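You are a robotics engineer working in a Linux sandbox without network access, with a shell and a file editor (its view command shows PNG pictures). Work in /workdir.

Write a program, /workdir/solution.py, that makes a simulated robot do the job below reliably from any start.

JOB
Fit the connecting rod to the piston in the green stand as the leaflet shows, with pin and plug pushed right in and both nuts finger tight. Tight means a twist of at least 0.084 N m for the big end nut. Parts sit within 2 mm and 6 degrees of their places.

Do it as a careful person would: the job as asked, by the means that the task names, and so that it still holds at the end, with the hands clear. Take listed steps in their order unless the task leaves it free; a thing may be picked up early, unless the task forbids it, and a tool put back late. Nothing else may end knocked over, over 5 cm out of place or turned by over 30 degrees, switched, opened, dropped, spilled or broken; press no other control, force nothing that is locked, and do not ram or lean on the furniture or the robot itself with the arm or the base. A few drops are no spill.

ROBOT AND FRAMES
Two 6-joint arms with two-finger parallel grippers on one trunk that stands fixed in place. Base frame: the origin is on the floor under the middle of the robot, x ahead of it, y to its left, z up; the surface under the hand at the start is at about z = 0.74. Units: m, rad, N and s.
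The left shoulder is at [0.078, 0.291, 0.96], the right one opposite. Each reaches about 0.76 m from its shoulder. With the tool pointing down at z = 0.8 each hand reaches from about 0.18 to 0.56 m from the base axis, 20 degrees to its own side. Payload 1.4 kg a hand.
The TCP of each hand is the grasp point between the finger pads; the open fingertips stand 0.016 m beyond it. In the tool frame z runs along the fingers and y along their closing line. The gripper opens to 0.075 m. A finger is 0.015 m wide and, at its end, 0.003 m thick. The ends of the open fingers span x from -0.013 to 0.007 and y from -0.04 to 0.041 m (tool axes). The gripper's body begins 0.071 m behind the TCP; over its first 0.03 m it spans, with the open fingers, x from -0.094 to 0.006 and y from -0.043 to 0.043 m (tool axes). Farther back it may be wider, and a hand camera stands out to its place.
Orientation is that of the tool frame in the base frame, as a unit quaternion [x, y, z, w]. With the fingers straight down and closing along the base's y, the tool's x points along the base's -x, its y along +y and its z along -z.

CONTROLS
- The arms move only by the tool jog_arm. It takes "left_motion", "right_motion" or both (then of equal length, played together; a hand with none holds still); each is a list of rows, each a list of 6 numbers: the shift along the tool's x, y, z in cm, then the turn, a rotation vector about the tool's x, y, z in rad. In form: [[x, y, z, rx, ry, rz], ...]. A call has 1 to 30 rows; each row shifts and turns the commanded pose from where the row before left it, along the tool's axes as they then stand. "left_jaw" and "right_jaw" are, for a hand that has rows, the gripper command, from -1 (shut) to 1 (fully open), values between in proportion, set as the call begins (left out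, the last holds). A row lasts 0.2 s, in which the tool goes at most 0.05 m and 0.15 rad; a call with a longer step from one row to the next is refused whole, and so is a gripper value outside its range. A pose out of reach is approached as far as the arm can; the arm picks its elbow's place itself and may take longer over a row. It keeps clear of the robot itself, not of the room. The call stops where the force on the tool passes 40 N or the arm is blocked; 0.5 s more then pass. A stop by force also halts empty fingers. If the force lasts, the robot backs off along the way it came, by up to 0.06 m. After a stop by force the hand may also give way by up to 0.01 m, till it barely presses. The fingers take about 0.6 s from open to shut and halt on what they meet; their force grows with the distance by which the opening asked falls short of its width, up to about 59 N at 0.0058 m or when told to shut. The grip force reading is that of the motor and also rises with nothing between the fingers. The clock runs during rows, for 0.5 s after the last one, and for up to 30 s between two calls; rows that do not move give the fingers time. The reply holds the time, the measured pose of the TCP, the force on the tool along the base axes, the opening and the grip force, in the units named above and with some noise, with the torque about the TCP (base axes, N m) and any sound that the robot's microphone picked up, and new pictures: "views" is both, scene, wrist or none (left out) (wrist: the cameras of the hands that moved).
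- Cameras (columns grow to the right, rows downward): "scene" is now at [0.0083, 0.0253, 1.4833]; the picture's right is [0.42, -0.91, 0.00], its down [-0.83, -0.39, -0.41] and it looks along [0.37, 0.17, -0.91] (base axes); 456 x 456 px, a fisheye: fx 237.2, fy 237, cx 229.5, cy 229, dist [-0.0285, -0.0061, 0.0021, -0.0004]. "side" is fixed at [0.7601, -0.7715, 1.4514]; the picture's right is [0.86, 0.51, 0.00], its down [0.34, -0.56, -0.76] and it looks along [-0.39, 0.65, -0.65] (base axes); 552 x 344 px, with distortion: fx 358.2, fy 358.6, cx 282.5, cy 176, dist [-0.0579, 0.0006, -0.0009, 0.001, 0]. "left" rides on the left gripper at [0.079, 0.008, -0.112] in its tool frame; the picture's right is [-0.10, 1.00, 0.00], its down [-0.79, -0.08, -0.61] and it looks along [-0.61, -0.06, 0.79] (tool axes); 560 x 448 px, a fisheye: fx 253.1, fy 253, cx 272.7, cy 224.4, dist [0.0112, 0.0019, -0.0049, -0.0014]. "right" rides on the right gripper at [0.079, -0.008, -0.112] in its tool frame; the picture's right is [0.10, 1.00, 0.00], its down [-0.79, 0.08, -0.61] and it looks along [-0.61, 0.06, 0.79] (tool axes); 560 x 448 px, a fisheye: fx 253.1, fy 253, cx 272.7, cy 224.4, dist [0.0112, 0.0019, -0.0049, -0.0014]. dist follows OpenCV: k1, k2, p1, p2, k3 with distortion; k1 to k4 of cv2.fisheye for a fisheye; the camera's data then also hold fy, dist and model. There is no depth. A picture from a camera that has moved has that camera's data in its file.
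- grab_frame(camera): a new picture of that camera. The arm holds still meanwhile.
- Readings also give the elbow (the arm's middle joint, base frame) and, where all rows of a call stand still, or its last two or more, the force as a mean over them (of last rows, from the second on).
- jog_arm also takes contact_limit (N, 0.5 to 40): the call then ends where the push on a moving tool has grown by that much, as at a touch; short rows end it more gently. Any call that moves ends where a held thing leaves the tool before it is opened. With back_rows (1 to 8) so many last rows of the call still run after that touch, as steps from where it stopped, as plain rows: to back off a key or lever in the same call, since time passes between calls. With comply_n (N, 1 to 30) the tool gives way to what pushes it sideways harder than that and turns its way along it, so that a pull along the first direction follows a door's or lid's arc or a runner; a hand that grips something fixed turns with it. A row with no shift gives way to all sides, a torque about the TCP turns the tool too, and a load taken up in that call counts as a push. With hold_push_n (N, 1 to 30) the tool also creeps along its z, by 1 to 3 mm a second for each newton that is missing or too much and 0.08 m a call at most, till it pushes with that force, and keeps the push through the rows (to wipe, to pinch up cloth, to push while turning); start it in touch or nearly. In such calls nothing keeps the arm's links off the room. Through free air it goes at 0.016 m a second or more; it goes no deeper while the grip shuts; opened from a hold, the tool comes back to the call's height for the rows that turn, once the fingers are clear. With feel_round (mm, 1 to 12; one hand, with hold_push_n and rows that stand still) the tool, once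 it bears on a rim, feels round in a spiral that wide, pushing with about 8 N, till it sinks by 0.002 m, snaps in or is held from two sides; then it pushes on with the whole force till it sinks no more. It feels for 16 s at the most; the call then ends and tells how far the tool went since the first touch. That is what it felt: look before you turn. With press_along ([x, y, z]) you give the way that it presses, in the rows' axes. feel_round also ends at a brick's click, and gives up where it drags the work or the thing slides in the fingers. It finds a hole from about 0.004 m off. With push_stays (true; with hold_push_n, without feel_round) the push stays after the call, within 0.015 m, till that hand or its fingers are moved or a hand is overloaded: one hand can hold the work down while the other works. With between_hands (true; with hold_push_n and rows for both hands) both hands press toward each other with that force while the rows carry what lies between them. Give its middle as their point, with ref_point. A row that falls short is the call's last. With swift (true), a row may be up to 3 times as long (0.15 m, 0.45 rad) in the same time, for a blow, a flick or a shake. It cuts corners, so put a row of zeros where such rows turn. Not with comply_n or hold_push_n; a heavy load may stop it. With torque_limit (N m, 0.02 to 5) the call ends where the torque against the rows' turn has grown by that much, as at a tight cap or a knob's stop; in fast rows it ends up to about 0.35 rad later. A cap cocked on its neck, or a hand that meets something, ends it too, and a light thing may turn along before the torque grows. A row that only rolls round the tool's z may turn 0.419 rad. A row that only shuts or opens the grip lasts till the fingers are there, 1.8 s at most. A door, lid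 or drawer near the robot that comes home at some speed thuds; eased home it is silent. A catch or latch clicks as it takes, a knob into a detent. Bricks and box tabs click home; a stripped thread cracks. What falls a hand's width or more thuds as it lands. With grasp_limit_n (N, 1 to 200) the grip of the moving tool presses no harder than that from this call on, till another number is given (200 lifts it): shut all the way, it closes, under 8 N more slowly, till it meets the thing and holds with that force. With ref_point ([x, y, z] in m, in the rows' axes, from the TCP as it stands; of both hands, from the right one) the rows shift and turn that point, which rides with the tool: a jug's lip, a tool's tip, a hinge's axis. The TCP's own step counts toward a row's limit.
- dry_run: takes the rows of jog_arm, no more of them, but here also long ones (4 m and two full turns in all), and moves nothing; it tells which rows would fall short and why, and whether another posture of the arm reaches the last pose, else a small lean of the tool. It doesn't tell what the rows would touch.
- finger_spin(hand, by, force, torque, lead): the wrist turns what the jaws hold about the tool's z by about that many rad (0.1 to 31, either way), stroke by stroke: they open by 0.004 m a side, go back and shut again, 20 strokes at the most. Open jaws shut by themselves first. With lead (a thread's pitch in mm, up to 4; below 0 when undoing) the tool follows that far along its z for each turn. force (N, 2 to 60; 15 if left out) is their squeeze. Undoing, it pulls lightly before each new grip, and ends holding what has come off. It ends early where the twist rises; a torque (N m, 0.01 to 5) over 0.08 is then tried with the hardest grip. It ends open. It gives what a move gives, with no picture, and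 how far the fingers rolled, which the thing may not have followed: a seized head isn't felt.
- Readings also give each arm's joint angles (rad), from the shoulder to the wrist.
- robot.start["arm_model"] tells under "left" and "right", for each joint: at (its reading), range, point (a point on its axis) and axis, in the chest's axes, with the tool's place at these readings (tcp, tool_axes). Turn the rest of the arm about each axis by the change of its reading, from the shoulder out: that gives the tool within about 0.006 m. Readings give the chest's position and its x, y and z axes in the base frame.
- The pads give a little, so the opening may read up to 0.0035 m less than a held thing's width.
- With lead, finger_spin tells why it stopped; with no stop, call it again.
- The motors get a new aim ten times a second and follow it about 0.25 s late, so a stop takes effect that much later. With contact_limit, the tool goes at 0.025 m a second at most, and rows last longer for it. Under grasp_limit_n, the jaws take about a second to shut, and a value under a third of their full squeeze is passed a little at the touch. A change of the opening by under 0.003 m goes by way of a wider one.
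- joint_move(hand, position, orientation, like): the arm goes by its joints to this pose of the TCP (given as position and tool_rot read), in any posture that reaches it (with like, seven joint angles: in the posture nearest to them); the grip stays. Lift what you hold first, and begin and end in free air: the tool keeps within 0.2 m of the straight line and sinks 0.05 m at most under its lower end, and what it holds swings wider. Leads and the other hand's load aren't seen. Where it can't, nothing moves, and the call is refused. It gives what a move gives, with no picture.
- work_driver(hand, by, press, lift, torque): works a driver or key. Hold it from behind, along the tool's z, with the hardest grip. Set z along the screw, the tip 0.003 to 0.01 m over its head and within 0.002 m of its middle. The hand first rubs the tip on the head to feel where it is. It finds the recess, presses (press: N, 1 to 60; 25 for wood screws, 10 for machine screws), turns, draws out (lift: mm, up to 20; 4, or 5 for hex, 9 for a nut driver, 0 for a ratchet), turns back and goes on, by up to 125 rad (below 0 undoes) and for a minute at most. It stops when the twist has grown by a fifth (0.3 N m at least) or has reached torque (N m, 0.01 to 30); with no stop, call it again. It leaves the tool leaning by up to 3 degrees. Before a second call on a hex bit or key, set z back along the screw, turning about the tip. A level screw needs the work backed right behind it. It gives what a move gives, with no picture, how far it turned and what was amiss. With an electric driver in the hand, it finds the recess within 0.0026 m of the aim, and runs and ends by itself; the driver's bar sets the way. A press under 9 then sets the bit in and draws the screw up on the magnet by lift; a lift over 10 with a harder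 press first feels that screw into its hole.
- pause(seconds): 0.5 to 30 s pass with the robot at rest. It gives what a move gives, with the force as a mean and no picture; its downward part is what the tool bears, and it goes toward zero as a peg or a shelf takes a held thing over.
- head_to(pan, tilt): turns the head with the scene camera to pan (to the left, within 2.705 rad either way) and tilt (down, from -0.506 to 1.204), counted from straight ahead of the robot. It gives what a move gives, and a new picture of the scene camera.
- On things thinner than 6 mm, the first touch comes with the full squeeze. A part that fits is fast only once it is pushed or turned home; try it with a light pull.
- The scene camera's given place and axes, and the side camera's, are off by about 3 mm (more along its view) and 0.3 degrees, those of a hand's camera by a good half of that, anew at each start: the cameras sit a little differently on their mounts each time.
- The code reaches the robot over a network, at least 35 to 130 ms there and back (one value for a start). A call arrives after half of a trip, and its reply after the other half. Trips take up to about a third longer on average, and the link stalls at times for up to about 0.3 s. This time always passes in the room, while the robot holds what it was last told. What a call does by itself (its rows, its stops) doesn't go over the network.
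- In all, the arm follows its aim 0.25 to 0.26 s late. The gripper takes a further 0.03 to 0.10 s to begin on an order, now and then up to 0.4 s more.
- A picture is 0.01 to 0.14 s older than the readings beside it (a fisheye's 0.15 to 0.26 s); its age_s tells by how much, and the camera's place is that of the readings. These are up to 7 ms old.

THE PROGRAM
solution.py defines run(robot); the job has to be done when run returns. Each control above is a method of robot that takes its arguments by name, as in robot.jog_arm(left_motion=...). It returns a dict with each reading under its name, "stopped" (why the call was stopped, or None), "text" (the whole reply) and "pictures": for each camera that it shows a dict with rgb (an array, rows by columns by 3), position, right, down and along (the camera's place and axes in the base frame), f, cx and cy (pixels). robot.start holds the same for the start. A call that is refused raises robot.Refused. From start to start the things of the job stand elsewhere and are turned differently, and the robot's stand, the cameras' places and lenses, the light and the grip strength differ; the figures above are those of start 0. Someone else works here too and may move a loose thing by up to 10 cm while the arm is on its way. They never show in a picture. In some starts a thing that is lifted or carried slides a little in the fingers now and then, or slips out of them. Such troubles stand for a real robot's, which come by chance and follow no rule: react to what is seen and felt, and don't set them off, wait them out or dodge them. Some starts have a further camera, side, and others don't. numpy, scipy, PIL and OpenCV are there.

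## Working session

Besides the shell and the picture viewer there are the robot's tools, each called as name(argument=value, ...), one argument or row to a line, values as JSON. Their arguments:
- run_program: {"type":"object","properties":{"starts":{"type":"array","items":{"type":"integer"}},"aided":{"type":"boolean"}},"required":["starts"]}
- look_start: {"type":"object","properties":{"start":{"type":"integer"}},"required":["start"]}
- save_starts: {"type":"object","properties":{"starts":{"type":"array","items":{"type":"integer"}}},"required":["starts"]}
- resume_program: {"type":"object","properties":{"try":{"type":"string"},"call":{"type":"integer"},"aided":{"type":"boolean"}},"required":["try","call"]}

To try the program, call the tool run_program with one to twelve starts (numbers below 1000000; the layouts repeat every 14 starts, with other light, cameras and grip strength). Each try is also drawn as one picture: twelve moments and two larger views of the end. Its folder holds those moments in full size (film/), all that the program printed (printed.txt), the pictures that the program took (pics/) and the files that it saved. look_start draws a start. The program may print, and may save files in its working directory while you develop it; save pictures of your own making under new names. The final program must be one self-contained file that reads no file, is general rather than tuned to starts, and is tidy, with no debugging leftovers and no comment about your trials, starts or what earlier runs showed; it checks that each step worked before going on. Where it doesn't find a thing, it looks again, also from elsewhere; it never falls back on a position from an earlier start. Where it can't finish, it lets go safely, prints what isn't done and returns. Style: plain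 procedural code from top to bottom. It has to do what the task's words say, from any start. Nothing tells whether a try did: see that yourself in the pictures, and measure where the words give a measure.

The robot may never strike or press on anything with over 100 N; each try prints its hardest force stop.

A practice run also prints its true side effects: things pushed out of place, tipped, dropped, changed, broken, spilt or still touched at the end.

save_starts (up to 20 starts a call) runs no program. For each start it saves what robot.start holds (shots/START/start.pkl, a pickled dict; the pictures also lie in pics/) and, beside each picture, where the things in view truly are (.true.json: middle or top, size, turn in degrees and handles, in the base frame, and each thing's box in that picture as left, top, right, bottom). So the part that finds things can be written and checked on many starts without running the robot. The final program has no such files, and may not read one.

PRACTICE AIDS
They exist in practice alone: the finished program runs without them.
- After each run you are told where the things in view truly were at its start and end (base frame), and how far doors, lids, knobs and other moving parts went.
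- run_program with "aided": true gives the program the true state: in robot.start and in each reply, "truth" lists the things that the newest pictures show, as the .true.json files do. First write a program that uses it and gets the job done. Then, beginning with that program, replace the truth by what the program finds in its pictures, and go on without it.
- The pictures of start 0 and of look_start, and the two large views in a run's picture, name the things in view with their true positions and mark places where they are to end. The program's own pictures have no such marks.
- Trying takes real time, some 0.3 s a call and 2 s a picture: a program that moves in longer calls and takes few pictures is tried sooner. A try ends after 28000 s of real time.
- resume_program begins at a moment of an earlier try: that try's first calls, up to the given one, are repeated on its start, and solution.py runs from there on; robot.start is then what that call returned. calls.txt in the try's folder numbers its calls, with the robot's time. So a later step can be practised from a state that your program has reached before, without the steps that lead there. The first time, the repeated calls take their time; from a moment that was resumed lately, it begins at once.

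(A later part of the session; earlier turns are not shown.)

View /workdir/v/a.png

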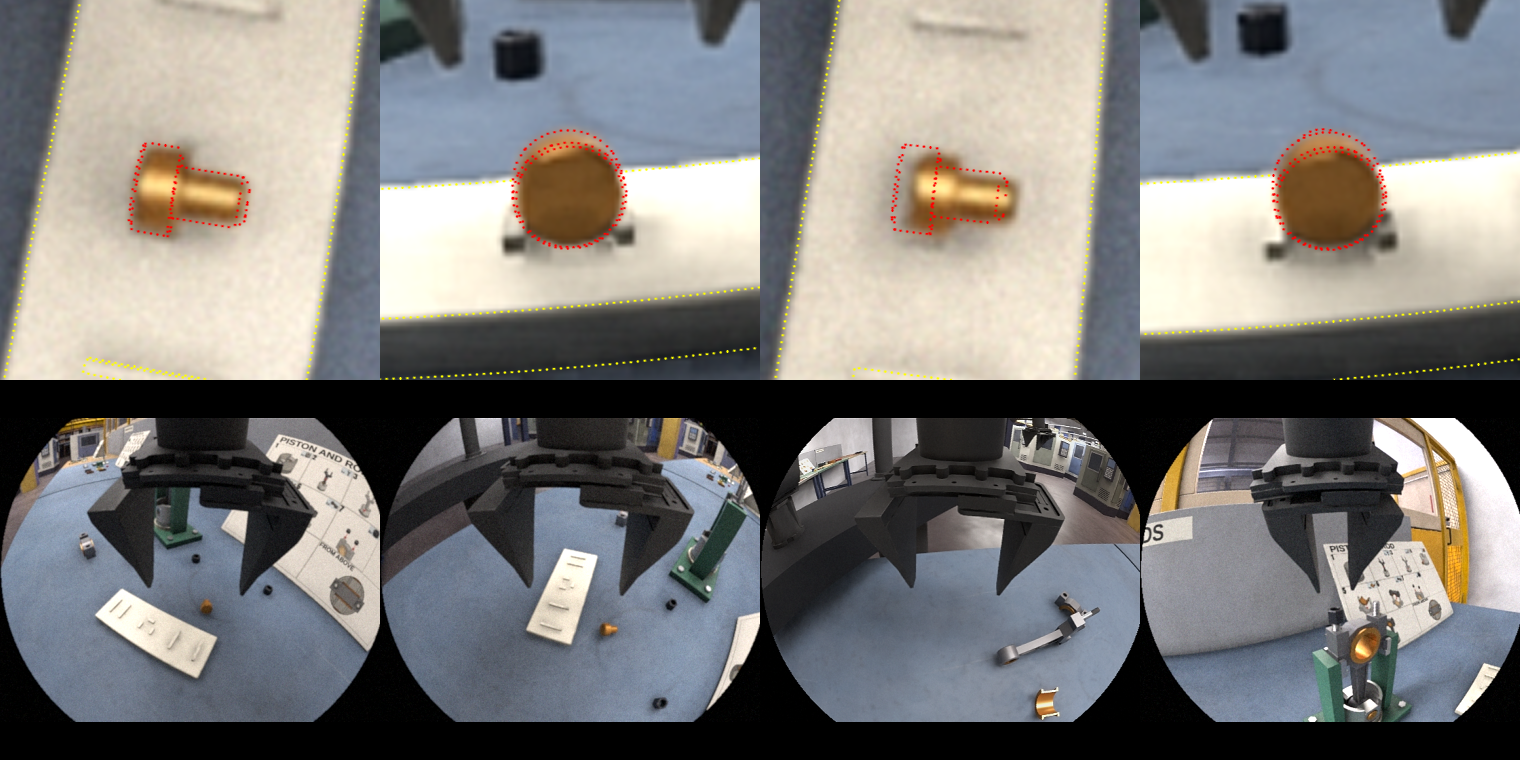

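```bash
cd /workdir; wc -l src/*; cat src/10_math.py src/30_shapes.py
```

```text
  102 src/10_math.py
   70 src/20_mesh.py
   86 src/30_shapes.py
  231 src/40_vision.py
  107 src/45_spot.py
  127 src/50_arm.py
  158 src/55_belief.py
  247 src/60_motion.py
  224 src/70_find.py
  230 src/80_pick.py
  351 src/90_fit.py
 1933 total
import itertools

import cv2
import numpy as np
from scipy.spatial.transform import Rotation

HANDS = ("left", "right")
MM = 0.001
DEG = np.pi / 180
BENCH = 0.74
EX, EY, EZ = np.eye(3)
TIP = 13.8 * MM * EZ  # the middle of the fingertips, in the tool's frame
STEEL, COPPER, GREEN, BLACK, CREAM, UNSEEN = range(6)


# ---------------------------------------------------------------- poses

def unit(v):
    v = np.asarray(v, float)
    return v / (np.linalg.norm(v, axis=-1, keepdims=True) + 1e-12)


def norm(v):
    return np.linalg.norm(v, axis=-1)


def skew(v):
    return np.cross(np.eye(3), np.asarray(v, float)[..., None, :])


def rot(vector):
    angle, K = norm(vector)[..., None, None], skew(unit(vector))
    return np.eye(3) + np.sin(angle) * K + (1 - np.cos(angle)) * K @ K


def rotvec(R):
    return Rotation.from_matrix(R).as_rotvec()


def pose(R=np.eye(3), p=(0, 0, 0)):
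    T = np.zeros(np.broadcast_shapes(np.shape(R)[:-2], np.shape(p)[:-1]) + (4, 4))
    T[..., :3, :3], T[..., :3, 3], T[..., 3, 3] = R, p, 1
    return T


def shift(x=0.0, y=0.0, z=0.0):
    """A shift given in mm."""
    return pose(p=np.array([x, y, z]) * MM)


def turn(vector, about=np.zeros(3)):
    R = rot(vector)
    return pose(R, about - R @ about)


def inv(T):
    return pose(T[:3, :3].T, -T[:3, :3].T @ T[:3, 3])


def apply(T, points):
    return np.asarray(points) @ T[:3, :3].T + T[:3, 3]


def square(M):
    """The rotation nearest to M."""
    u, _, vt = np.linalg.svd(M)
    return u @ vt


def nudge(T, d):
    """T shifted by d[:3] and turned by d[3:] about its own origin, both in base axes."""
    return pose(rot(d[..., 3:]) @ T[..., :3, :3], T[..., :3, 3] + d[..., :3])


def between(A, B):
    """The d for which nudge(A, d) is B."""
    return np.r_[B[:3, 3] - A[:3, 3], rotvec(B[:3, :3] @ A[:3, :3].T)]


def carried(lever):
    """Takes a nudge about one point to the same nudge told about a point that lies a lever away."""
    A = np.zeros(lever.shape[:-1] + (6, 6)) + np.eye(6)
    A[..., :3, 3:] = -skew(lever)
    return A


def both(R):
    """A rotation that acts on both halves of a nudge."""
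    return np.block([[R, 0 * R], [0 * R, R]])


def spread(mm, degrees, through=np.eye(6)):
    """Covariance of a nudge, from its usual sizes along and about the axes."""
    root = through * np.r_[np.ones(3) * mm * MM, np.ones(3) * degrees * DEG]
    return root @ root.T


def tool_axes(heading, lean, roll=0.0):
    """Fingers that lean from straight down toward a heading; the camera trails below them."""
    return rot(EZ * heading) @ rot(-EY * lean) @ np.diag([-1.0, 1, -1]) @ rot(EZ * roll)


# ---------------------------------------------------------------- the things of the job, in mm
# Each has the axes of the stand when it is fitted: x the way the pin goes in, y from post to post, z up.

BORE_Z, JOINT_Z, CAP_TOP, STUD_Y, FACE_X = 45.4, 151.4, 175.3, 26.15, -27.2
LEAFLET_LEAN = shift(z=5) @ turn(EY * 30.3 * DEG)


def arc(radius, z, side):
    return [(-radius * np.cos(a), z + side * radius * np.sin(a)) for a in np.linspace(0, np.pi, 17)]


def stand_mesh():
    pieces = [cuboid((-42.16, 42.16), (-72, 72), (0, 13), GREEN), round_z(tube(29.1, 32.93, 13, 23), CREAM, n=40)]
    pocket = mirrored([(16.1, 127.2), (16.1, 148.42), (12.7, 148.42), (10.16, 144.2), (10.16, 135.5)])
    for side in (1, -1):
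        pieces.append(cuboid((-16.17, 16.17), (side * 33.7, side * 47.43), (13, 148.42), GREEN))
        pieces.append(loft([[(x, side * y, z) for x, z in pocket] for y in (27.5, 33.7)], STEEL))
        pieces += [hexagon(10.08, 13, 19.4, STEEL, (x, side * 60.53)) for x in (-29.23, 29.23)]
    return join(*pieces)


def piston_mesh():
    def wall(radius, side):
        start = np.arcsin(13.08 / radius)
        return [(radius * np.cos(a), side * radius * np.sin(a)) for a in np.linspace(start, np.pi - start, 18)]

    crown = [(np.clip(30.12 * np.cos(a), FACE_X, -FACE_X), 30.12 * np.sin(a)) for a in np.arange(48) * np.pi / 24]
    pieces = [loft([[(x, y, z) for x, y in crown] for z in (14, 55.7)], STEEL),
              placed(round_x(tube(0.01, 9.11, FACE_X - 0.02, FACE_X + 1), STEEL), shift(z=BORE_Z))]
    for side in (1, -1):
        skirt = wall(30.12, side) + wall(26.17, side)[::-1]
        pieces.append(loft([[(x, y, z) for x, y in skirt] for z in (55.6, 67.77)], STEEL))
        pieces.append(plate(mirrored([(12.9, 55.5), (9.13, 58.6)]), side * 10.37, side * 27.17, STEEL))
    solid = join(*pieces)
    solid["paint"][(np.abs(solid["edge"][..., 2] / MM - 55.6) < 0.2).all(1)] = UNSEEN
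    return solid


def rod_mesh():
    big_end = mirrored([(33, 106), (33, 90.3), (21.2, 90.3), (10.15, 79.6)]) + arc(17.23, 106, -1)
    eye = [(8.7, -8.7), (11.4, -8.7), (12.1, -8), (12.1, 8), (11.4, 8.7), (8.7, 8.7)]
    stud = [(0.01, 106), (3.8, 106), (3.8, 145), (2.8, 146), (0.01, 146)]
    return join(plate(big_end, -9.1, 9.1, STEEL), plate(mirrored([(6.28, 9), (9.74, 79.61)]), -5.1, 5.1, STEEL),
                round_x(eye, STEEL), *[round_z(stud, UNSEEN, (0, y), 12) for y in (-STUD_Y, STUD_Y)])


def shell_mesh(half=-1, flange=10.2):
    side = [(14.55, 12.55), (20, 12.55), (20, flange), (16.9, flange)]
    return round_x([(r, -x) for r, x in side] + side[::-1], COPPER, half)


def cap_mesh():
    outline = mirrored([(33, 0), (33, 23.8), (19.34, 23.8), (19.34, 16.5), (9.1, 22.8)]) + arc(16.5, 0, 1)
    holes = [round_z(tube(0.01, 4.56, 22.8, 23.81), STEEL, (0, y), 16) for y in (-STUD_Y, STUD_Y)]
    return join(plate(outline, -9.33, 9.33, STEEL), shell_mesh(1, 9.33), *holes)


def hand_mesh(gap):
    sections = [(13.84, 6.25, -6.37, 3.02), (-15, 8.31, -27.39, 6.15), (-45, 8.57, -45.38, 18.28),
                (-60, 9.55, -75.78, 23.23)]
    fingers = [loft([[(x, side * (gap / 2 + y), z) for x, y in ((a, 0), (a, thick), (b, 0.6 * thick), (b, 0))]
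                     for z, a, b, thick in sections], BLACK) for side in (1, -1)]
    return join(*fingers, cuboid((-94, 2), (-46, 46), (-80, -63), UNSEEN))


MESH = dict(
    stand=stand_mesh(), piston=piston_mesh(), rod=rod_mesh(), shell=shell_mesh(), cap=cap_mesh(),
    pin=round_x([(5.4, -20.5), (7.05, -20.5), (7.9, -19.65), (7.9, 19.65), (7.05, 20.5), (5.4, 20.5)], STEEL),
    plug=round_x([(0.01, -10), (7.7, -10), (8.15, -9.5), (8.15, -3), (4.73, -3), (4.73, 8.5), (3.3, 10), (0.01, 10)],
                 COPPER),
    nut=join(hexagon(13.2, 0, 12.5, BLACK), round_z(tube(0.01, 4.85, 11.5, 12.51), BLACK, n=16)),
    block=join(cuboid((-27.5, 27.5), (-72, 72), (0, 9), CREAM),
               *[cuboid((-12.9, 12.9), (y - 1.3, y + 1.3), (9, 12.4), CREAM) for y in (-30.9, -59.7)]),
    leaflet=join(placed(cuboid((0, 3), (-211, 211), (0, 302), CREAM), LEAFLET_LEAN),
                 cuboid((0, 193), (-211, 211), (0, 3), UNSEEN)))

BOXES = dict(
    stand=[((-43, -72, 0), (43, 72, 20)), ((-16.5, 27.5, 0), (16.5, 47.5, 148.5)),
           ((-16.5, -47.5, 0), (16.5, -27.5, 148.5))],
    piston=[((-27.5, -30, 0), (27.5, 30, 68))],
    rod=[((-9, -12, -12), (9, 12, 82)), ((-9.5, -33, 84), (9.5, 33, 106)), ((-4, -30, 106), (4, 30, 146))],
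    shell=[((-12.5, -20, -20), (12.5, 20, 0))], cap=[((-12.5, -33, 0), (12.5, 33, 24))],
    pin=[((-20.5, -8, -8), (20.5, 8, 8))], plug=[((-10, -8, -8), (10, 8, 8))],
    nut=[((-7.5, -6.5, 0), (7.5, 6.5, 12.5))], block=[((-28, -73, 0), (28, 73, 10))])
```

```bash
cd /workdir; cat src/80_pick.py
```

```text
# ---------------------------------------------------------------- picking things up

SEAT = {"rod": shift(z=BORE_Z), "pin": shift(z=BORE_Z), "plug": shift(-19.3, 0, BORE_Z), "shell": shift(z=JOINT_Z),
        "cap": shift(z=JOINT_Z), "nut 1": shift(0, STUD_Y, CAP_TOP), "nut 2": shift(0, -STUD_Y, CAP_TOP)}
STANDOFF = dict(rod=shift(-40, 0, 47), pin=shift(-66), plug=shift(-42), shell=shift(z=72), cap=shift(z=60),
                nut=shift(z=34))

# How each thing is held for fitting: the fingertips' place in its frame, the width between them, the leans allowed.
FITTING_GRASP = dict(rod=((2.2, 0, 48), 17, (70, 66, 73)), pin=((-11, 0, -1.5), 15.8, (45, 48, 42)),
                     plug=((-11, 0, -1.5), 16.3, (45, 48, 42)), shell=((-9.8, 0, -4), 40, (46, 50, 42, 38)),
                     cap=((3, 0, 8.5), 66, (45, 50, 40, 35)), nut=((4.5, 0, 8), 13, (48, 51, 44, 40, 35)))

# Where each thing can be pinched just to move it: a point in its frame, the closing line, the width, and a cost.
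PINCHES = dict(rod=[((0, 0, 62), EY, 18, 0)] + [((0, 0, 0), rot(EX * a * DEG) @ EY, 24, 1.5) for a in (-40, 40)],
               cap=[((0, 0, 11), EY, 66, 0), ((0, 0, 15), EX, 25, 0)], pin=[((0, 0, 0), EY, 16, 0)],
               shell=[((-10, 0, -4), EY, 40, 0.3), ((10, 0, -4), EY, 40, 0.3), ((0, 0, -14), EX, 25, 0)],
               plug=[((-6.5, 0, 0), rot(EX * a * DEG) @ EY, 16, 0) for a in range(0, 180, 15)],
               nut=[((0, 0, 6.3), line, 14, 0) for line in [EZ] + [rot(EZ * a * DEG) @ EY for a in range(0, 180, 10)]])


def grasp_pose(tip, lean):
    """A tool pose that heads along x, from the fingertips' place (mm) and the lean (degrees)."""
    R = tool_axes(0, lean * DEG)
    return pose(R, np.array(tip) * MM - R @ TIP)


def likenesses(name):
    """The turns after which a thing is the same as before, or becomes so when it is gripped."""
    if kind(name) == "nut":
        return [turn(EZ * yaw * DEG) for yaw in range(0, 360, 15) if yaw % 60 != 30]
    return [shift()] if name == "plug" else [shift(), HALF_TURN]


def seat(job, name, arm=None):
    """Where a part belongs, going by the part that carries it. A nut faces the arm that brings it."""
    carrier = "stand" if name == "rod" else "piston" if name in ("pin", "plug") else "rod"
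    T = job["at"][carrier] @ inv(SEAT.get(carrier, shift())) @ SEAT[name]
    arm = arm or holder(job, name)
    if kind(name) == "nut" and arm:
        return T @ turn(EZ * (bearing(T[:3, 3], arm["base"]) - bearing(T[:3, 0])))
    return T


def fitting_grasps(job, name):
    """The grasps in which a thing can be fitted. 'tool' is the tool's pose in the frame of a likeness of it."""
    tip, width, leans = FITTING_GRASP[kind(name)]
    grasps = []
    for arm, (rank, lean) in itertools.product(ready_arms(job), enumerate(leans)):
        G = grasp_pose(tip, lean)
        q, spare = joints_for(arm, seat(job, name, arm) @ np.array([STANDOFF[kind(name)] @ G, G]))
        if spare.min() > 0.08 and clearance(job, arm, q, BODY_BALLS, [name]).min() > 0.003:
            cost = 0.15 * rank + 0.1 / spare.min()
            grasps += [dict(arm=arm, like=S, tool=G, width=width, cost=cost + 0.3 * abs(np.sin(3 * bearing(S[:3, 0]))))
                       for S in likenesses(name)]
    return grasps


def pinch_grasps(job, name, leans, tilts):
    """Grasps that are good enough to move a resting thing, for pairs of a lean and a tilt to the side."""
    T, grasps = job["at"][name], []
    floor = BENCH + (10 if racked(job, name) else 2) * MM
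    for (point, closing, width, cost), back in itertools.product(PINCHES[kind(name)], (-1, 1)):
        if abs(T[2, :3] @ closing) < 0.1:
            tilt = tilts * 14 / width
            R = rot(EZ * (bearing(T[:3, :3] @ closing) + back * np.pi / 2)) @ rot(EX * tilt[:, None]) @ tool_axes(0, leans[:, None])
            tips = apply(T, np.array(point) * MM) + 3 * MM * R[..., 2]
            lowest = tips[:, 2] - np.abs(R[:, 2]) @ [6.5, opening(width) / 2, 1.5] * MM
            tools = inv(T) @ pose(R, tips + np.maximum(floor - lowest, 0)[:, None] * EZ - R @ TIP)
            grasps += [dict(arm=arm, like=shift(), tool=G, width=width, cost=cost + more, end=T)
                       for arm in ready_arms(job) for G, more in zip(tools, 0.3 * np.abs(leans) + 6 * tilts ** 2)]
    return grasps


def tips_needed(name, T):
    """By how many quarter turns a resting thing has to be tipped before it can be taken for fitting."""
    up = T[2, :3]
    return round(dict(rod=0, pin=abs(up[0]), plug=abs(up[0]), nut=1 - abs(up[2])).get(kind(name), 1 - up[2]))


def tipping_grasps(job, name):
    """Grasps in which a thing can be swung about the closing line, so that it falls on a better side when let go."""
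    T, grasps = job["at"][name], []
    for lean in np.array([48, 40, -30, -38]) * DEG:
        for plan in pinch_grasps(job, name, np.array([lean]), np.zeros(1)):
            tool = T @ plan["tool"]
            end = turn(tool[:3, 1] * np.sign(lean) * 78 * DEG, apply(tool, TIP)) @ T
            if tips_needed(name, end) < tips_needed(name, T):
                grasps.append(dict(plan, end=end))
    return grasps


def opening(width):
    return min(width + 16, 75)


def strain(job, name, arm, width, tools):
    """How awkward it is for an arm to grasp a thing at these tool poses and lift it; infinite where it cannot."""
    q, spare = joints_for(arm, np.array([tools, shift(z=25) @ tools]))
    cost, reached = np.full(len(tools), np.inf), spare.min(0) > 0.05
    q, spare = q[:, reached], spare.min(0)[reached]
    support = ["bench", "block"] if racked(job, name) else ["bench"]
    room = np.minimum(clearance(job, arm, q, BODY_BALLS, [name]) - 0.002,
                      clearance(job, arm, q, finger_balls(opening(width)), [name] + support)).min(0)
    cost[reached] = 0.1 * norm(q[0, :, 4:]) ** 2 + 0.08 / spare + np.where(room > -0.001, 0.005 / (room + 0.003), np.inf)
    return cost + sum(0.7 * (np.abs((tools - T) * [1, 1, 1, 30]).max((1, 2)) < 0.15) for T in job["tried"])


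def ranked(job, name, grasps):
    """Those of the grasps that can be made on the thing where it lies, the easiest first."""
    found = []
    for hand, width in sorted({(plan["arm"]["hand"], plan["width"]) for plan in grasps}):
        group = [plan for plan in grasps if plan["arm"] is job[hand] and plan["width"] == width]
        tools = job["at"][name] @ np.array([plan["like"] @ plan["tool"] for plan in group])
        found += [dict(plan, cost=plan["cost"] + more)
                  for plan, more in zip(group, strain(job, name, job[hand], width, tools)) if more < np.inf]
    return sorted(found, key=lambda plan: plan["cost"])


def handier_place(job, name, grasps, wanted):
    """One of the grasps, with a 'goal' for the tool that sets the thing down where a wanted grasp can be made."""
    T, random, n = job["at"][name], job["random"], 1200
    centre, balls = middle(name, T) * [1, 1, 0], box_balls(name)
    spots = apply(job["at"]["stand"], random.uniform([-0.28, -0.33, 0], [-0.05, 0.33, 0], (n, 3))) * [1, 1, 0]
    yaws = random.uniform(-np.pi, np.pi, n)
    moves = pose(rot(EZ * yaws[:, None]), spots) @ pose(p=-centre)
    room = box_room(job, (moves @ T @ pose(p=balls[:, None, :3]))[..., :3, 3].swapaxes(0, 1), balls[:, 3], [name])
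    free = (room > 0.025) & (spots[:, 0] > 0.3)
    moves, cost = moves[free], (norm(spots - centre) + 0.1 * np.abs(yaws))[free] + 0.01 / room[free]
    wanted = sorted(wanted, key=lambda plan: plan["cost"])[:14]
    if wanted:
        cost += 2 * np.min([plan["cost"] + strain(job, name, plan["arm"], plan["width"], moves @ T @ plan["like"] @ plan["tool"])
                            for plan in wanted], axis=0)
    choices = []
    for plan in grasps:
        if len(choices) < 12 and all(plan["arm"] is not other["arm"] or norm(between(plan["tool"], other["tool"])) > 0.35
                                     for other in choices):
            tool = plan["end"] @ plan["tool"]
            lowest = min(apply(plan["end"], MESH[kind(name)]["edge"])[..., 2].min(),
                         apply(tool, finger_balls(opening(plan["width"]))[:, :3])[:, 2].min() - 4 * MM)
            goals = moves @ pose(p=(BENCH + MM - lowest) * EZ) @ tool
            total = plan["cost"] + cost + strain(job, name, plan["arm"], plan["width"], goals)
            choices.append(dict(plan, goal=goals[total.argmin()], cost=total.min()))
    return min((plan for plan in choices if plan["cost"] < np.inf), key=lambda plan: plan["cost"], default=None)


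def plan_grasp(job, name):
    """A grasp for fitting a thing, or else one with a goal on the bench that brings such a grasp nearer."""
    tipped = tips_needed(name, job["at"][name])
    wanted = tipping_grasps(job, name) if tipped else fitting_grasps(job, name)
    direct = ranked(job, name, wanted)
    plan = None
    if not direct or direct[0]["cost"] > 2:
        n = 2400 // len(PINCHES[kind(name)])
        leans, tilts = job["random"].triangular(-20, 48, 56, n) * DEG, job["random"].triangular(-28, 0, 28, n) * DEG
        shifting = ranked(job, name, pinch_grasps(job, name, leans, tilts))
        if shifting and wanted and (not direct or direct[0]["cost"] > shifting[0]["cost"] + 1):
            plan = handier_place(job, name, shifting, wanted)
    if direct and not plan:
        plan = handier_place(job, name, direct, []) if tipped else direct[0]
    if not plan:
        raise Unfinished("no hand can take the %s from where it lies to its place" % name)
    log('plan', name, plan['arm']['hand'] + ' %.1f' % plan['cost'], plan.get('goal', [None])[0], direct and direct[0]['cost'])
    return plan


def grasp(job, name, plan):
    """Take a thing and lift it a little. False if it is no longer there or does not sit well in the fingers."""
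    arm, G, width, exact = use(job, plan["arm"]), plan["tool"], plan["width"], "goal" not in plan
    job["at"][name] = job["at"][name] @ plan["like"]
    T = job["at"][name] @ G
    job["tried"].append(T)
    over = pose(p=0.05 * T[:3, 2] * [1, 1, 0] + 0.095 * EZ) @ T
    if exact and kind(name) in ("plug", "shell", "nut") and strain(job, name, arm, width, over[None])[0] < 2:
        travel(job, arm, over, gap=opening(width))
        sight(job, look(job, arm), name)
    travel(job, arm, shift(z=25) @ job["at"][name] @ G, gap=opening(width), exact=True)
    if not sight(job, look(job, arm), name):
        return False
    T = job["at"][name] @ G
    follow(job, arm, line(shift(z=25) @ T, T, 4))
    for back in range(4):
        trim(job, arm, TIP, apply(T @ shift(z=-back), TIP), T[:3, 2], *((0.7, 1.3) if exact and name != "rod" else (1.5, 1.5)))
        set_gap(job, arm, 0, grasp_limit_n=45 if name == "rod" else 30)
        log('  shut', arm['gap'], (apply(inv(T) @ tool_at(arm), TIP) - TIP) * 1e3)
        if not racked(job, name) or arm["gap"] < width + 0.5 or back == 3:
            break
        set_gap(job, arm, opening(width))  # the fingers have met the rails that the part lies on
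    missed = apply(inv(T) @ tool_at(arm), TIP) - TIP
    if not (width - 5 if exact else 7) < arm["gap"] < width + 3:
        set_gap(job, arm, opening(width))
        return rise(job, arm)
    arm.update(holds=name, grip=pose(p=-missed * [1, 0, 1]) @ inv(G), match=0.6)
    follow(job, arm, line(tool_at(arm), shift(z=30) @ T, 5), wait=2)
    log('grasp', name, arm['hand'], arm['gap'], between(inv(G), arm['grip']) * 1e3)
    return not exact or sight_held(job, look(job, arm), spread(1.5, [3, 5, 3])) or put_down(job, arm, T)


def rise(job, arm):
    follow(job, arm, line(tool_at(arm), shift(z=30) @ tool_at(arm), 8))


def release(job, arm):
    name = arm["holds"]
    T, arm["holds"] = where(job, name), None
    believe(job, name, T, spread(2, 3))
    relax(job, arm)
    set_gap(job, arm, opening(arm["gap"] - 2))


def put_down(job, arm, T):
    """Lower the tool to this pose, let go and rise again."""
    follow(job, arm, line(tool_at(arm), T, 4))
    lower(job, arm, TIP, np.clip((tool_at(arm) - T)[2, 3] / MM + 1, 0, 8))
    release(job, arm)
    rise(job, arm)


def pick(job, name):
    """Take a thing with a grasp in which it can be fitted, after moving or tipping it if need be."""
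    for _ in range(7):
        locate(job, name)
        plan = plan_grasp(job, name)
        if grasp(job, name, plan):
            if "goal" not in plan:
                return plan["arm"]
            travel(job, plan["arm"], shift(z=25) @ plan["goal"])
            put_down(job, plan["arm"], plan["goal"])
    raise Unfinished("the %s could not be picked up" % name)
```

```bash
cd /workdir; cat src/90_fit.py
```

```text
# ---------------------------------------------------------------- fitting the parts

def misfit(job, name, point=np.zeros(3)):
    """How far a point of a part is from its place, in mm along the stand's axes."""
    return (apply(inv(seat(job, name)) @ where(job, name), point) - point) / MM


def sight_work(job, arm, name):
    """Take a picture at the stand, and learn from it where the hand and the seat of a part are."""
    view, wandering = look(job, arm), slot(arm["hand"]).start + np.arange(6)
    job["cov"][wandering, wandering] += (0.6 * PLAY) ** 2
    for other in ["stand"] + dict(pin=["piston"], plug=["piston"], shell=["rod"]).get(name, []):
        sight(job, view, other)
    return view


def way_in(job, name):
    return job["at"]["stand"][:3, :3] @ (EX if name in ("pin", "plug") else -EZ)


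def to_go(job, name, point=np.zeros(3)):
    """How many mm a point of a part has still to go along its way in."""
    return (apply(seat(job, name), point) - apply(where(job, name), point)) @ way_in(job, name) / MM


def before_seat(job, name, mm):
    return pose(p=-mm * MM * way_in(job, name)) @ seat(job, name)


def offer(job, arm, mm):
    """Bring the held part to so many mm before its seat, checking it against the stand in pictures on the way."""
    name = arm["holds"]
    travel(job, arm, seat(job, name) @ STANDOFF[kind(name)] @ inv(arm["grip"]), exact=True)
    if not sight_held(job, sight_work(job, arm, name), spread(1.5, [2, 5, 2])):
        return False
    follow(job, arm, line(tool_at(arm), before_seat(job, name, mm) @ inv(arm["grip"]), 4))
    sight_held(job, sight_work(job, arm, name), spread(0.5, 1))
    log('near', misfit(job, name), between(seat(job, name), where(job, name))[3:] / DEG, lag(arm))
    return True


def press(job, arm, point, step, force, sway=0.0):
    """Move a point of the tool by a step while pushing with a force, and sway it sideways by so many N."""
    n = 14 if sway else 4 + int(norm(step) / 0.003)
    share = np.minimum(np.arange(1, n + 1) / (n - 3), 1)[:, None]
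    way, side = unit(force), job["at"]["stand"][:3, 1]
    sways = np.array([[*side, 0, 0, 0], [*np.cross(way, side) * 1.4, 0, 0, 0], [0, 0, 0, *EZ * 0.2 * abs(way[2])]])
    loads = np.r_[force, 0, 0, 0] * np.minimum(np.arange(1, n + 1) / 2, 1)[:, None]
    loads[1:-1] += sway * np.sin(np.arange(n - 2)[:, None] * np.pi / 3 + [0, 1.6, 0.8]) @ sways
    bear(job, arm, pose(p=share * step) @ tool_at(arm), point, loads)


def work_in(job, arm, point, goal, way, efforts):
    """Push a point of the tool along a way to a goal, with the next effort (force, sway) each time it sticks.

    Returns the mm that it lacks."""
    def lacking():
        return (goal - apply(tool_at(arm), point)) @ way / MM

    for force, sway in efforts:
        left = np.inf
        while 0.3 < lacking() < left - 1.5:
            left = lacking()
            aside = goal - apply(tool_at(arm), point) - left * MM * way
            press(job, arm, point, 0.7 * aside + min(left + 1, 2 if sway else 6) * MM * way, force * way, sway)
            log('  work', force, sway, (apply(tool_at(arm), point) - goal) @ job["at"]["stand"][:3, :3] * 1e3)
    return lacking()


def work_part(job, arm, point, mm, efforts):
    """Push the held part in till a point of it is so many mm before its seat; returns the mm that it lacks."""
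    name = arm["holds"]
    return work_in(job, arm, apply(arm["grip"], point), apply(before_seat(job, name, mm), point), way_in(job, name), efforts)


def enter(job, arm, point, entry, inside, efforts):
    """Start a point of the held part through a narrow entry and on till it is inside, both in mm before its seat.

    Where it lands on an edge, it is drawn back and tried a little to the side."""
    name = arm["holds"]
    way, side = way_in(job, name), job["at"]["stand"][:3, 1]
    for a, b in ((0, 0), (2, 0), (-2, 0), (0, 2), (0, -2), (3.5, 0), (-3.5, 0)):
        tip = apply(arm["grip"], point)
        target = apply(before_seat(job, name, entry), point) + (a * np.cross(way, side) + b * side) * MM
        if way[2] < -0.5:
            arc_down = unit(point_rates(arm, tip)[:3, 1])
            trim(job, arm, tip, target - 3.5 * MM * arc_down, arc_down, 3.5)
            lower(job, arm, tip, to_go(job, name, point) - entry + 5)
        else:
            all(trim(job, arm, tip, target + mm * MM * way, way, 1.5, across) for mm, across in ((-2.5, 1.5), (-0.5, 1), (2, 1.3)))
        log('enter', a, b, misfit(job, name, point))
        if work_in(job, arm, tip, target + (entry - inside) * MM * way, way, efforts) < 1:
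            return True
        follow(job, arm, line(tool_at(arm), before_seat(job, name, entry + 6) @ inv(arm["grip"]), 3))
        if not sight_held(job, sight_work(job, arm, name), spread(1, [1, 4, 1])):
            break
    return False


def withdraw(job, arm, x, z, **options):
    """Move the hand by so many mm along the stand's x and z."""
    T = tool_at(arm)
    follow(job, arm, line(T, pose(p=job["at"]["stand"][:3, :3] @ [x * MM, 0, z * MM]) @ T, 6), **options)


def poke(job, arm, end, start, efforts):
    """Push with the shut fingertips along the bore to an end, from so many mm before it. Returns the mm it lacks."""
    corner, way = np.array([-6.5, 0, 15.5]) * MM, way_in(job, "pin")
    R = job["at"]["stand"][:3, :3] @ tool_axes(0, 52 * DEG)
    T = pose(R, end - (start + 6) * MM * way - R @ corner)
    if norm(between(tool_at(arm), T)[:3]) > 0.05 or norm(between(tool_at(arm), T)[3:]) > 0.3:
        travel(job, use(job, arm), pose(p=-0.025 * way) @ T, gap=40, exact=True)
        sight_work(job, arm, "plug")
    set_gap(job, arm, 0)
    follow(job, arm, line(tool_at(arm), T, 4))
    all(trim(job, arm, corner, end - mm * MM * way, way, 1.5, 2) for mm in np.linspace(start + 2, 0, 2 + int(start / 6)))
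    lacking = work_in(job, arm, corner, end + 2 * MM * way, way, efforts) - 2
    withdraw(job, arm, -35, 5)
    return lacking


def step_aside(job, arm):
    """Take the hand's camera to where it sees how far things stand out of the piston's mouth."""
    mouth, way = apply(seat(job, "pin"), EX * (FACE_X - 8) * MM), way_in(job, "pin")
    aside = rot(EZ * np.sign(bearing(mouth, arm["base"]) - bearing(way)) * 50 * DEG) @ way - 0.3 * EZ
    T, _ = viewpoint(job, arm, mouth, aside, 0.19, margin=0.015)
    travel(job, arm, tool_at(arm) if T is None else T, gap=75)


def insert(job, arm):
    """Bring the held part into its seat, or as far as the fingers can follow. False if it does not go in."""
    name, origin = arm["holds"], np.zeros(3)
    lightly, firmly = [(0.5, 0), (2, 1)], [(1, 0), (4, 1), (6, 1.5), (7, 2)]
    if name == "rod":
        return (offer(job, arm, 33) and enter(job, arm, origin, 26, 22, lightly)
                and enter(job, arm, EZ * 90 * MM, 15, 10.5, firmly[:3])
                and work_part(job, arm, EZ * 90 * MM, 2.5, firmly[:3]) < 10)
    if name == "pin":
        return (offer(job, arm, 52) and enter(job, arm, EX * 20.5 * MM, 47.7, 42, lightly)
                and work_part(job, arm, -EX * 10 * MM, 23.5, firmly[:3]) < 12)
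    if name == "plug":
        return (offer(job, arm, 22) and enter(job, arm, EX * 10 * MM, 17.9, 7, lightly)
                and work_part(job, arm, origin, 3, [(1, 0), (3, 0.7)]) < 5)
    if name == "shell":
        return offer(job, arm, 20) and enter(job, arm, origin, 11, 8, [(0.3, 0), (1, 0.7)])
    if name == "cap":
        return (offer(job, arm, 47) and enter(job, arm, origin, 40, 34, lightly)
                and work_part(job, arm, origin, 3.5, firmly) < 2)
    return offer(job, arm, 22) and enter(job, arm, origin, 16, 9.5, lightly)


def copper_in_mouth(job, view):
    """Whether the plug's head shows in the piston's mouth."""
    ring = rot(EX * np.arange(12)[:, None] * np.pi / 6) @ EY * MM
    pixels = project(view, apply(job["at"]["piston"] @ shift(FACE_X - 2, 0, BORE_Z), [6 * ring, 12 * ring]))
    colours = np.log(lookup(view["image"], pixels) + 6)
    head, around = np.median(colours[..., 0] - colours[..., 2], axis=1)
    log('  copper', head - around)
    return head - around > 0.5


def in_work(job, arm, name, mm):
    """Look whether a part that was let go is about so many mm before its seat, and note how it sits."""
    T = before_seat(job, name, mm)
    slack = spread([4, 0.5, 0.5], 1.5, both(T[:3, :3])) if name in RACK else spread([1, 1, 4], [4, 3, 3])
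    believe(job, name, T, slack + spread(0, [0, 0, 25]) * (kind(name) == "nut"))
    view = sight_work(job, arm, name)
    seen = sight(job, view, name, dict(pin=0.5, plug=0.3).get(name, 0.55))
    log('in_work', name, seen, misfit(job, name), between(seat(job, name), where(job, name))[3:] / DEG, truth(job, name))
    return copper_in_mouth(job, view) if name == "plug" else seen


def is_home(job, name):
    """Whether a part was last seen at its seat. The shell may lie a little askew, since the cap levels it."""
    off = between(seat(job, name), job["at"][name])
    askew = norm(off[3:5] if kind(name) == "nut" else off[3:]) / DEG
    return to_go(job, name) < 1.6 and norm(off[:3]) < 3.5 * MM and askew < (12 if name == "shell" else 5)


def push_pin(job, arm):
    """Push the pin in till its end is at the piston's face; the plug takes it the rest of the way."""
    mouth = apply(seat(job, "pin"), EX * (FACE_X - 1) * MM)
    lacking = poke(job, arm, mouth, max(to_go(job, "pin") - 6, 2), [(0.5, 0), (3, 0), (6, 1), (9, 2)])
    job["at"]["pin"] = before_seat(job, "pin", lacking + 7.7)
    return lacking < 2


def push_plug(job, arm):
    """Push the plug in till it stops, and look from the side whether it is home."""
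    for force in (8, 11, 14):
        log('poked', poke(job, arm, apply(seat(job, "plug"), -EX * 10 * MM), 5, [(1, 0), (force / 2, 0), (force, 0.7)]))
        step_aside(job, arm)
        if in_work(job, arm, "plug", 0) and is_home(job, "plug"):
            return True
    return False


# ---------------------------------------------------------------- turning the nuts

def stroke_plan(job, name):
    """An arm, and tool poses in the seat's frame that take it clockwise round a nut by one or two of its flats."""
    for span, lean in itertools.product((120, 60), (50, 56, 62, 68)):
        plans = [(arm, pose(rot(EZ * DEG * np.arange(first, first - span - 1, -7.5)[:, None])) @ grasp_pose((5, 0, 11), lean))
                 for arm in ready_arms(job) for first in range(span - 100, 101, 5)]
        spare = [joints_for(arm, seat(job, name) @ shift(z=15) @ sweep)[1].min() for arm, sweep in plans]
        if max(spare) > 0.08:
            log('strokes', span, lean, max(spare))
            return plans[np.argmax(spare)]
    raise Unfinished("no hand can turn the " + name)


def stroke(job, arm, sweep, feel):
    """Grip the nut and turn it. To feel is to stop on the way: true if the fingers then ride over its corners."""
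    gaps = []
    for poses in np.split(sweep[1:], [-6, -3] if feel else []):
        follow(job, arm, poses, gap=0, wait=0 if gaps else 3, down=1.0)
        gaps.append(arm["gap"])
    log('  stroke', np.array(gaps), between(sweep[-1], tool_at(arm)) * 1e3)
    return np.ptp(gaps) > 0.6


def tighten(job, name):
    """Turn a nut down its stud, stroke by stroke, till it sits on the cap and the fingers' grip turns it no more."""
    arm, strokes = stroke_plan(job, name)
    half, lead, stuck = len(strokes) // 2, np.zeros(3), 0
    travel(job, use(job, arm), seat(job, name) @ shift(z=22) @ strokes[half], gap=28, exact=True)
    sight_work(job, arm, name)
    follow(job, arm, line(tool_at(arm), seat(job, name) @ strokes[half], 4) + list(seat(job, name) @ strokes[half::-1]))
    for n in range(1000 // len(strokes)):
        if (n % 4 == 0 or stuck > 1) and not in_work(job, arm, name, max(to_go(job, name), 0)):
            job["at"][name] = seat(job, name)
        if stuck > 1 and is_home(job, name) or stuck > 5:
            break
        sweep = seat(job, name) @ strokes
        trim(job, arm, TIP, apply(sweep[0], TIP), sweep[0][:3, 1], 4, 3)
        stuck = (stuck + 1) * stroke(job, arm, sweep, to_go(job, name) < 2)
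        gone = arm["gap"] < 9
        follow(job, arm, pose(p=np.linspace(0, lead, len(sweep) - 1)) @ sweep[-2::-1], gap=28, wait=2)
        lead = np.clip(lead + 0.7 * (apply(sweep[0], TIP) - apply(tool_at(arm), TIP)), -8 * MM, 8 * MM)
        log('  back', between(sweep[0], tool_at(arm)) * 1e3, lead * 1e3)
        if gone:
            break
    follow(job, arm, seat(job, name) @ pose(p=np.linspace(0, 25 * MM * EZ, half)) @ strokes[:half])
    return stuck > 1 and is_home(job, name)


# ---------------------------------------------------------------- the job

def put_back(job, arm):
    """Lay the held thing down where it was picked up."""
    T = job["at"][arm["holds"]] @ inv(arm["grip"])
    travel(job, arm, shift(z=25) @ T, exact=True)
    put_down(job, arm, T)


def at_stand(job, name):
    return name in job["at"] and norm(misfit(job, name)) < 80 and where(job, name)[2, 3] > BENCH + 0.035


def let_go(job, arm):
    """Open the fingers; at the stand, draw back to where the part can be seen."""
    name = arm["holds"]
    job["bringer"][name] = arm["hand"]
    release(job, arm)
    if not at_stand(job, name):
        return lose(job, name, job["at"][name][:3, 3])
    job["at"][name] = before_seat(job, name, to_go(job, name) if name in RACK else 7.5 * (kind(name) == "nut"))
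    withdraw(job, arm, *dict(rod=(-40, 0), pin=(-30, 0), plug=(-15, 0), nut=(-5, 22)).get(kind(name), (-30, 15)))
    if name == "rod":
        set_gap(job, arm, 75)


def advance(job, name):
    """One try at fitting a part, from wherever it is now. True if it is then home."""
    if holder(job, name) or not at_stand(job, name):
        arm = holder(job, name) or pick(job, name)
        checkpoint(job, name)
        if not insert(job, arm):
            follow(job, arm, line(tool_at(arm), seat(job, name) @ STANDOFF[kind(name)] @ inv(arm["grip"]), 5))
            return put_back(job, arm)
        let_go(job, arm)
    arm = job[job["bringer"][name]]
    if name == "pin":
        step_aside(job, arm)
    if not in_work(job, arm, name, to_go(job, name)):
        return lose(job, name, apply(job["at"]["stand"], -0.06 * EX))
    checkpoint(job, name + 'in')
    if kind(name) == "nut":
        return tighten(job, name)
    if name in RACK:
        return push_pin(job, arm) if name == "pin" else push_plug(job, arm)
    if is_home(job, name):
        return True
    grasp(job, name, next(plan for plan in fitting_grasps(job, name) if plan["arm"] is arm))
    return False


def fit_part(job, name):
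    """Fit a part and check that it is home, trying again where it is not."""
    for _ in range(7):
        try:
            if advance(job, name):
                job["fitted"].append(name)
                believe(job, name, seat(job, name), spread([0.5, 0.5, 0.2], 0.3))
                checkpoint(job, name + 'done')
                return
        except Slipped as trouble:
            print("Trying again: %s." % trouble)
            log('SLIPPED', name)
            let_go(job, holder(job, name))
        except (Unfinished, job["robot"].Refused) as trouble:
            print("Trying again: %s." % trouble)
            log(traceback.format_exc(limit=-3))
    raise Unfinished("the %s would not go home" % name)


def stand_back(job, arm):
    """Lay down what the hand still holds and take it clear of the work."""
    try:
        if arm["holds"]:
            put_back(job, arm)
        park(job, arm)
    except (Unfinished, job["robot"].Refused) as trouble:
        print("The %s hand stays where it is: %s." % (arm["hand"], trouble))
        job["robot"].jog_arm(**{arm["hand"] + "_motion": [[0] * 6] * 4, arm["hand"] + "_jaw": 1})


def run(robot):
    job = make_job(robot)
    try:
        for hand in HANDS:
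            anchor(job, job[hand], job[hand]["read"])
        find_stand(job)
        find_leaflet(job)
        survey(job, loose(job))
        for hand in HANDS:
            calibrate(job, use(job, job[hand]))
        checkpoint(job, 'cal')
        for name in SEAT:
            fit_part(job, name)
        if not push_plug(job, job[job["bringer"]["plug"]]):  # work on the big end rocks the rod, which can walk the plug out
            job["fitted"].remove("plug")
            raise Unfinished("the plug would not stay home")
        print("All parts are fitted.")
    except (Unfinished, robot.Refused) as trouble:
        print("Stopped: %s. Not fitted: %s." % (trouble, ", ".join(name for name in SEAT if name not in job["fitted"])))
        log(traceback.format_exc())
    for hand in HANDS:
        stand_back(job, job[hand])
```

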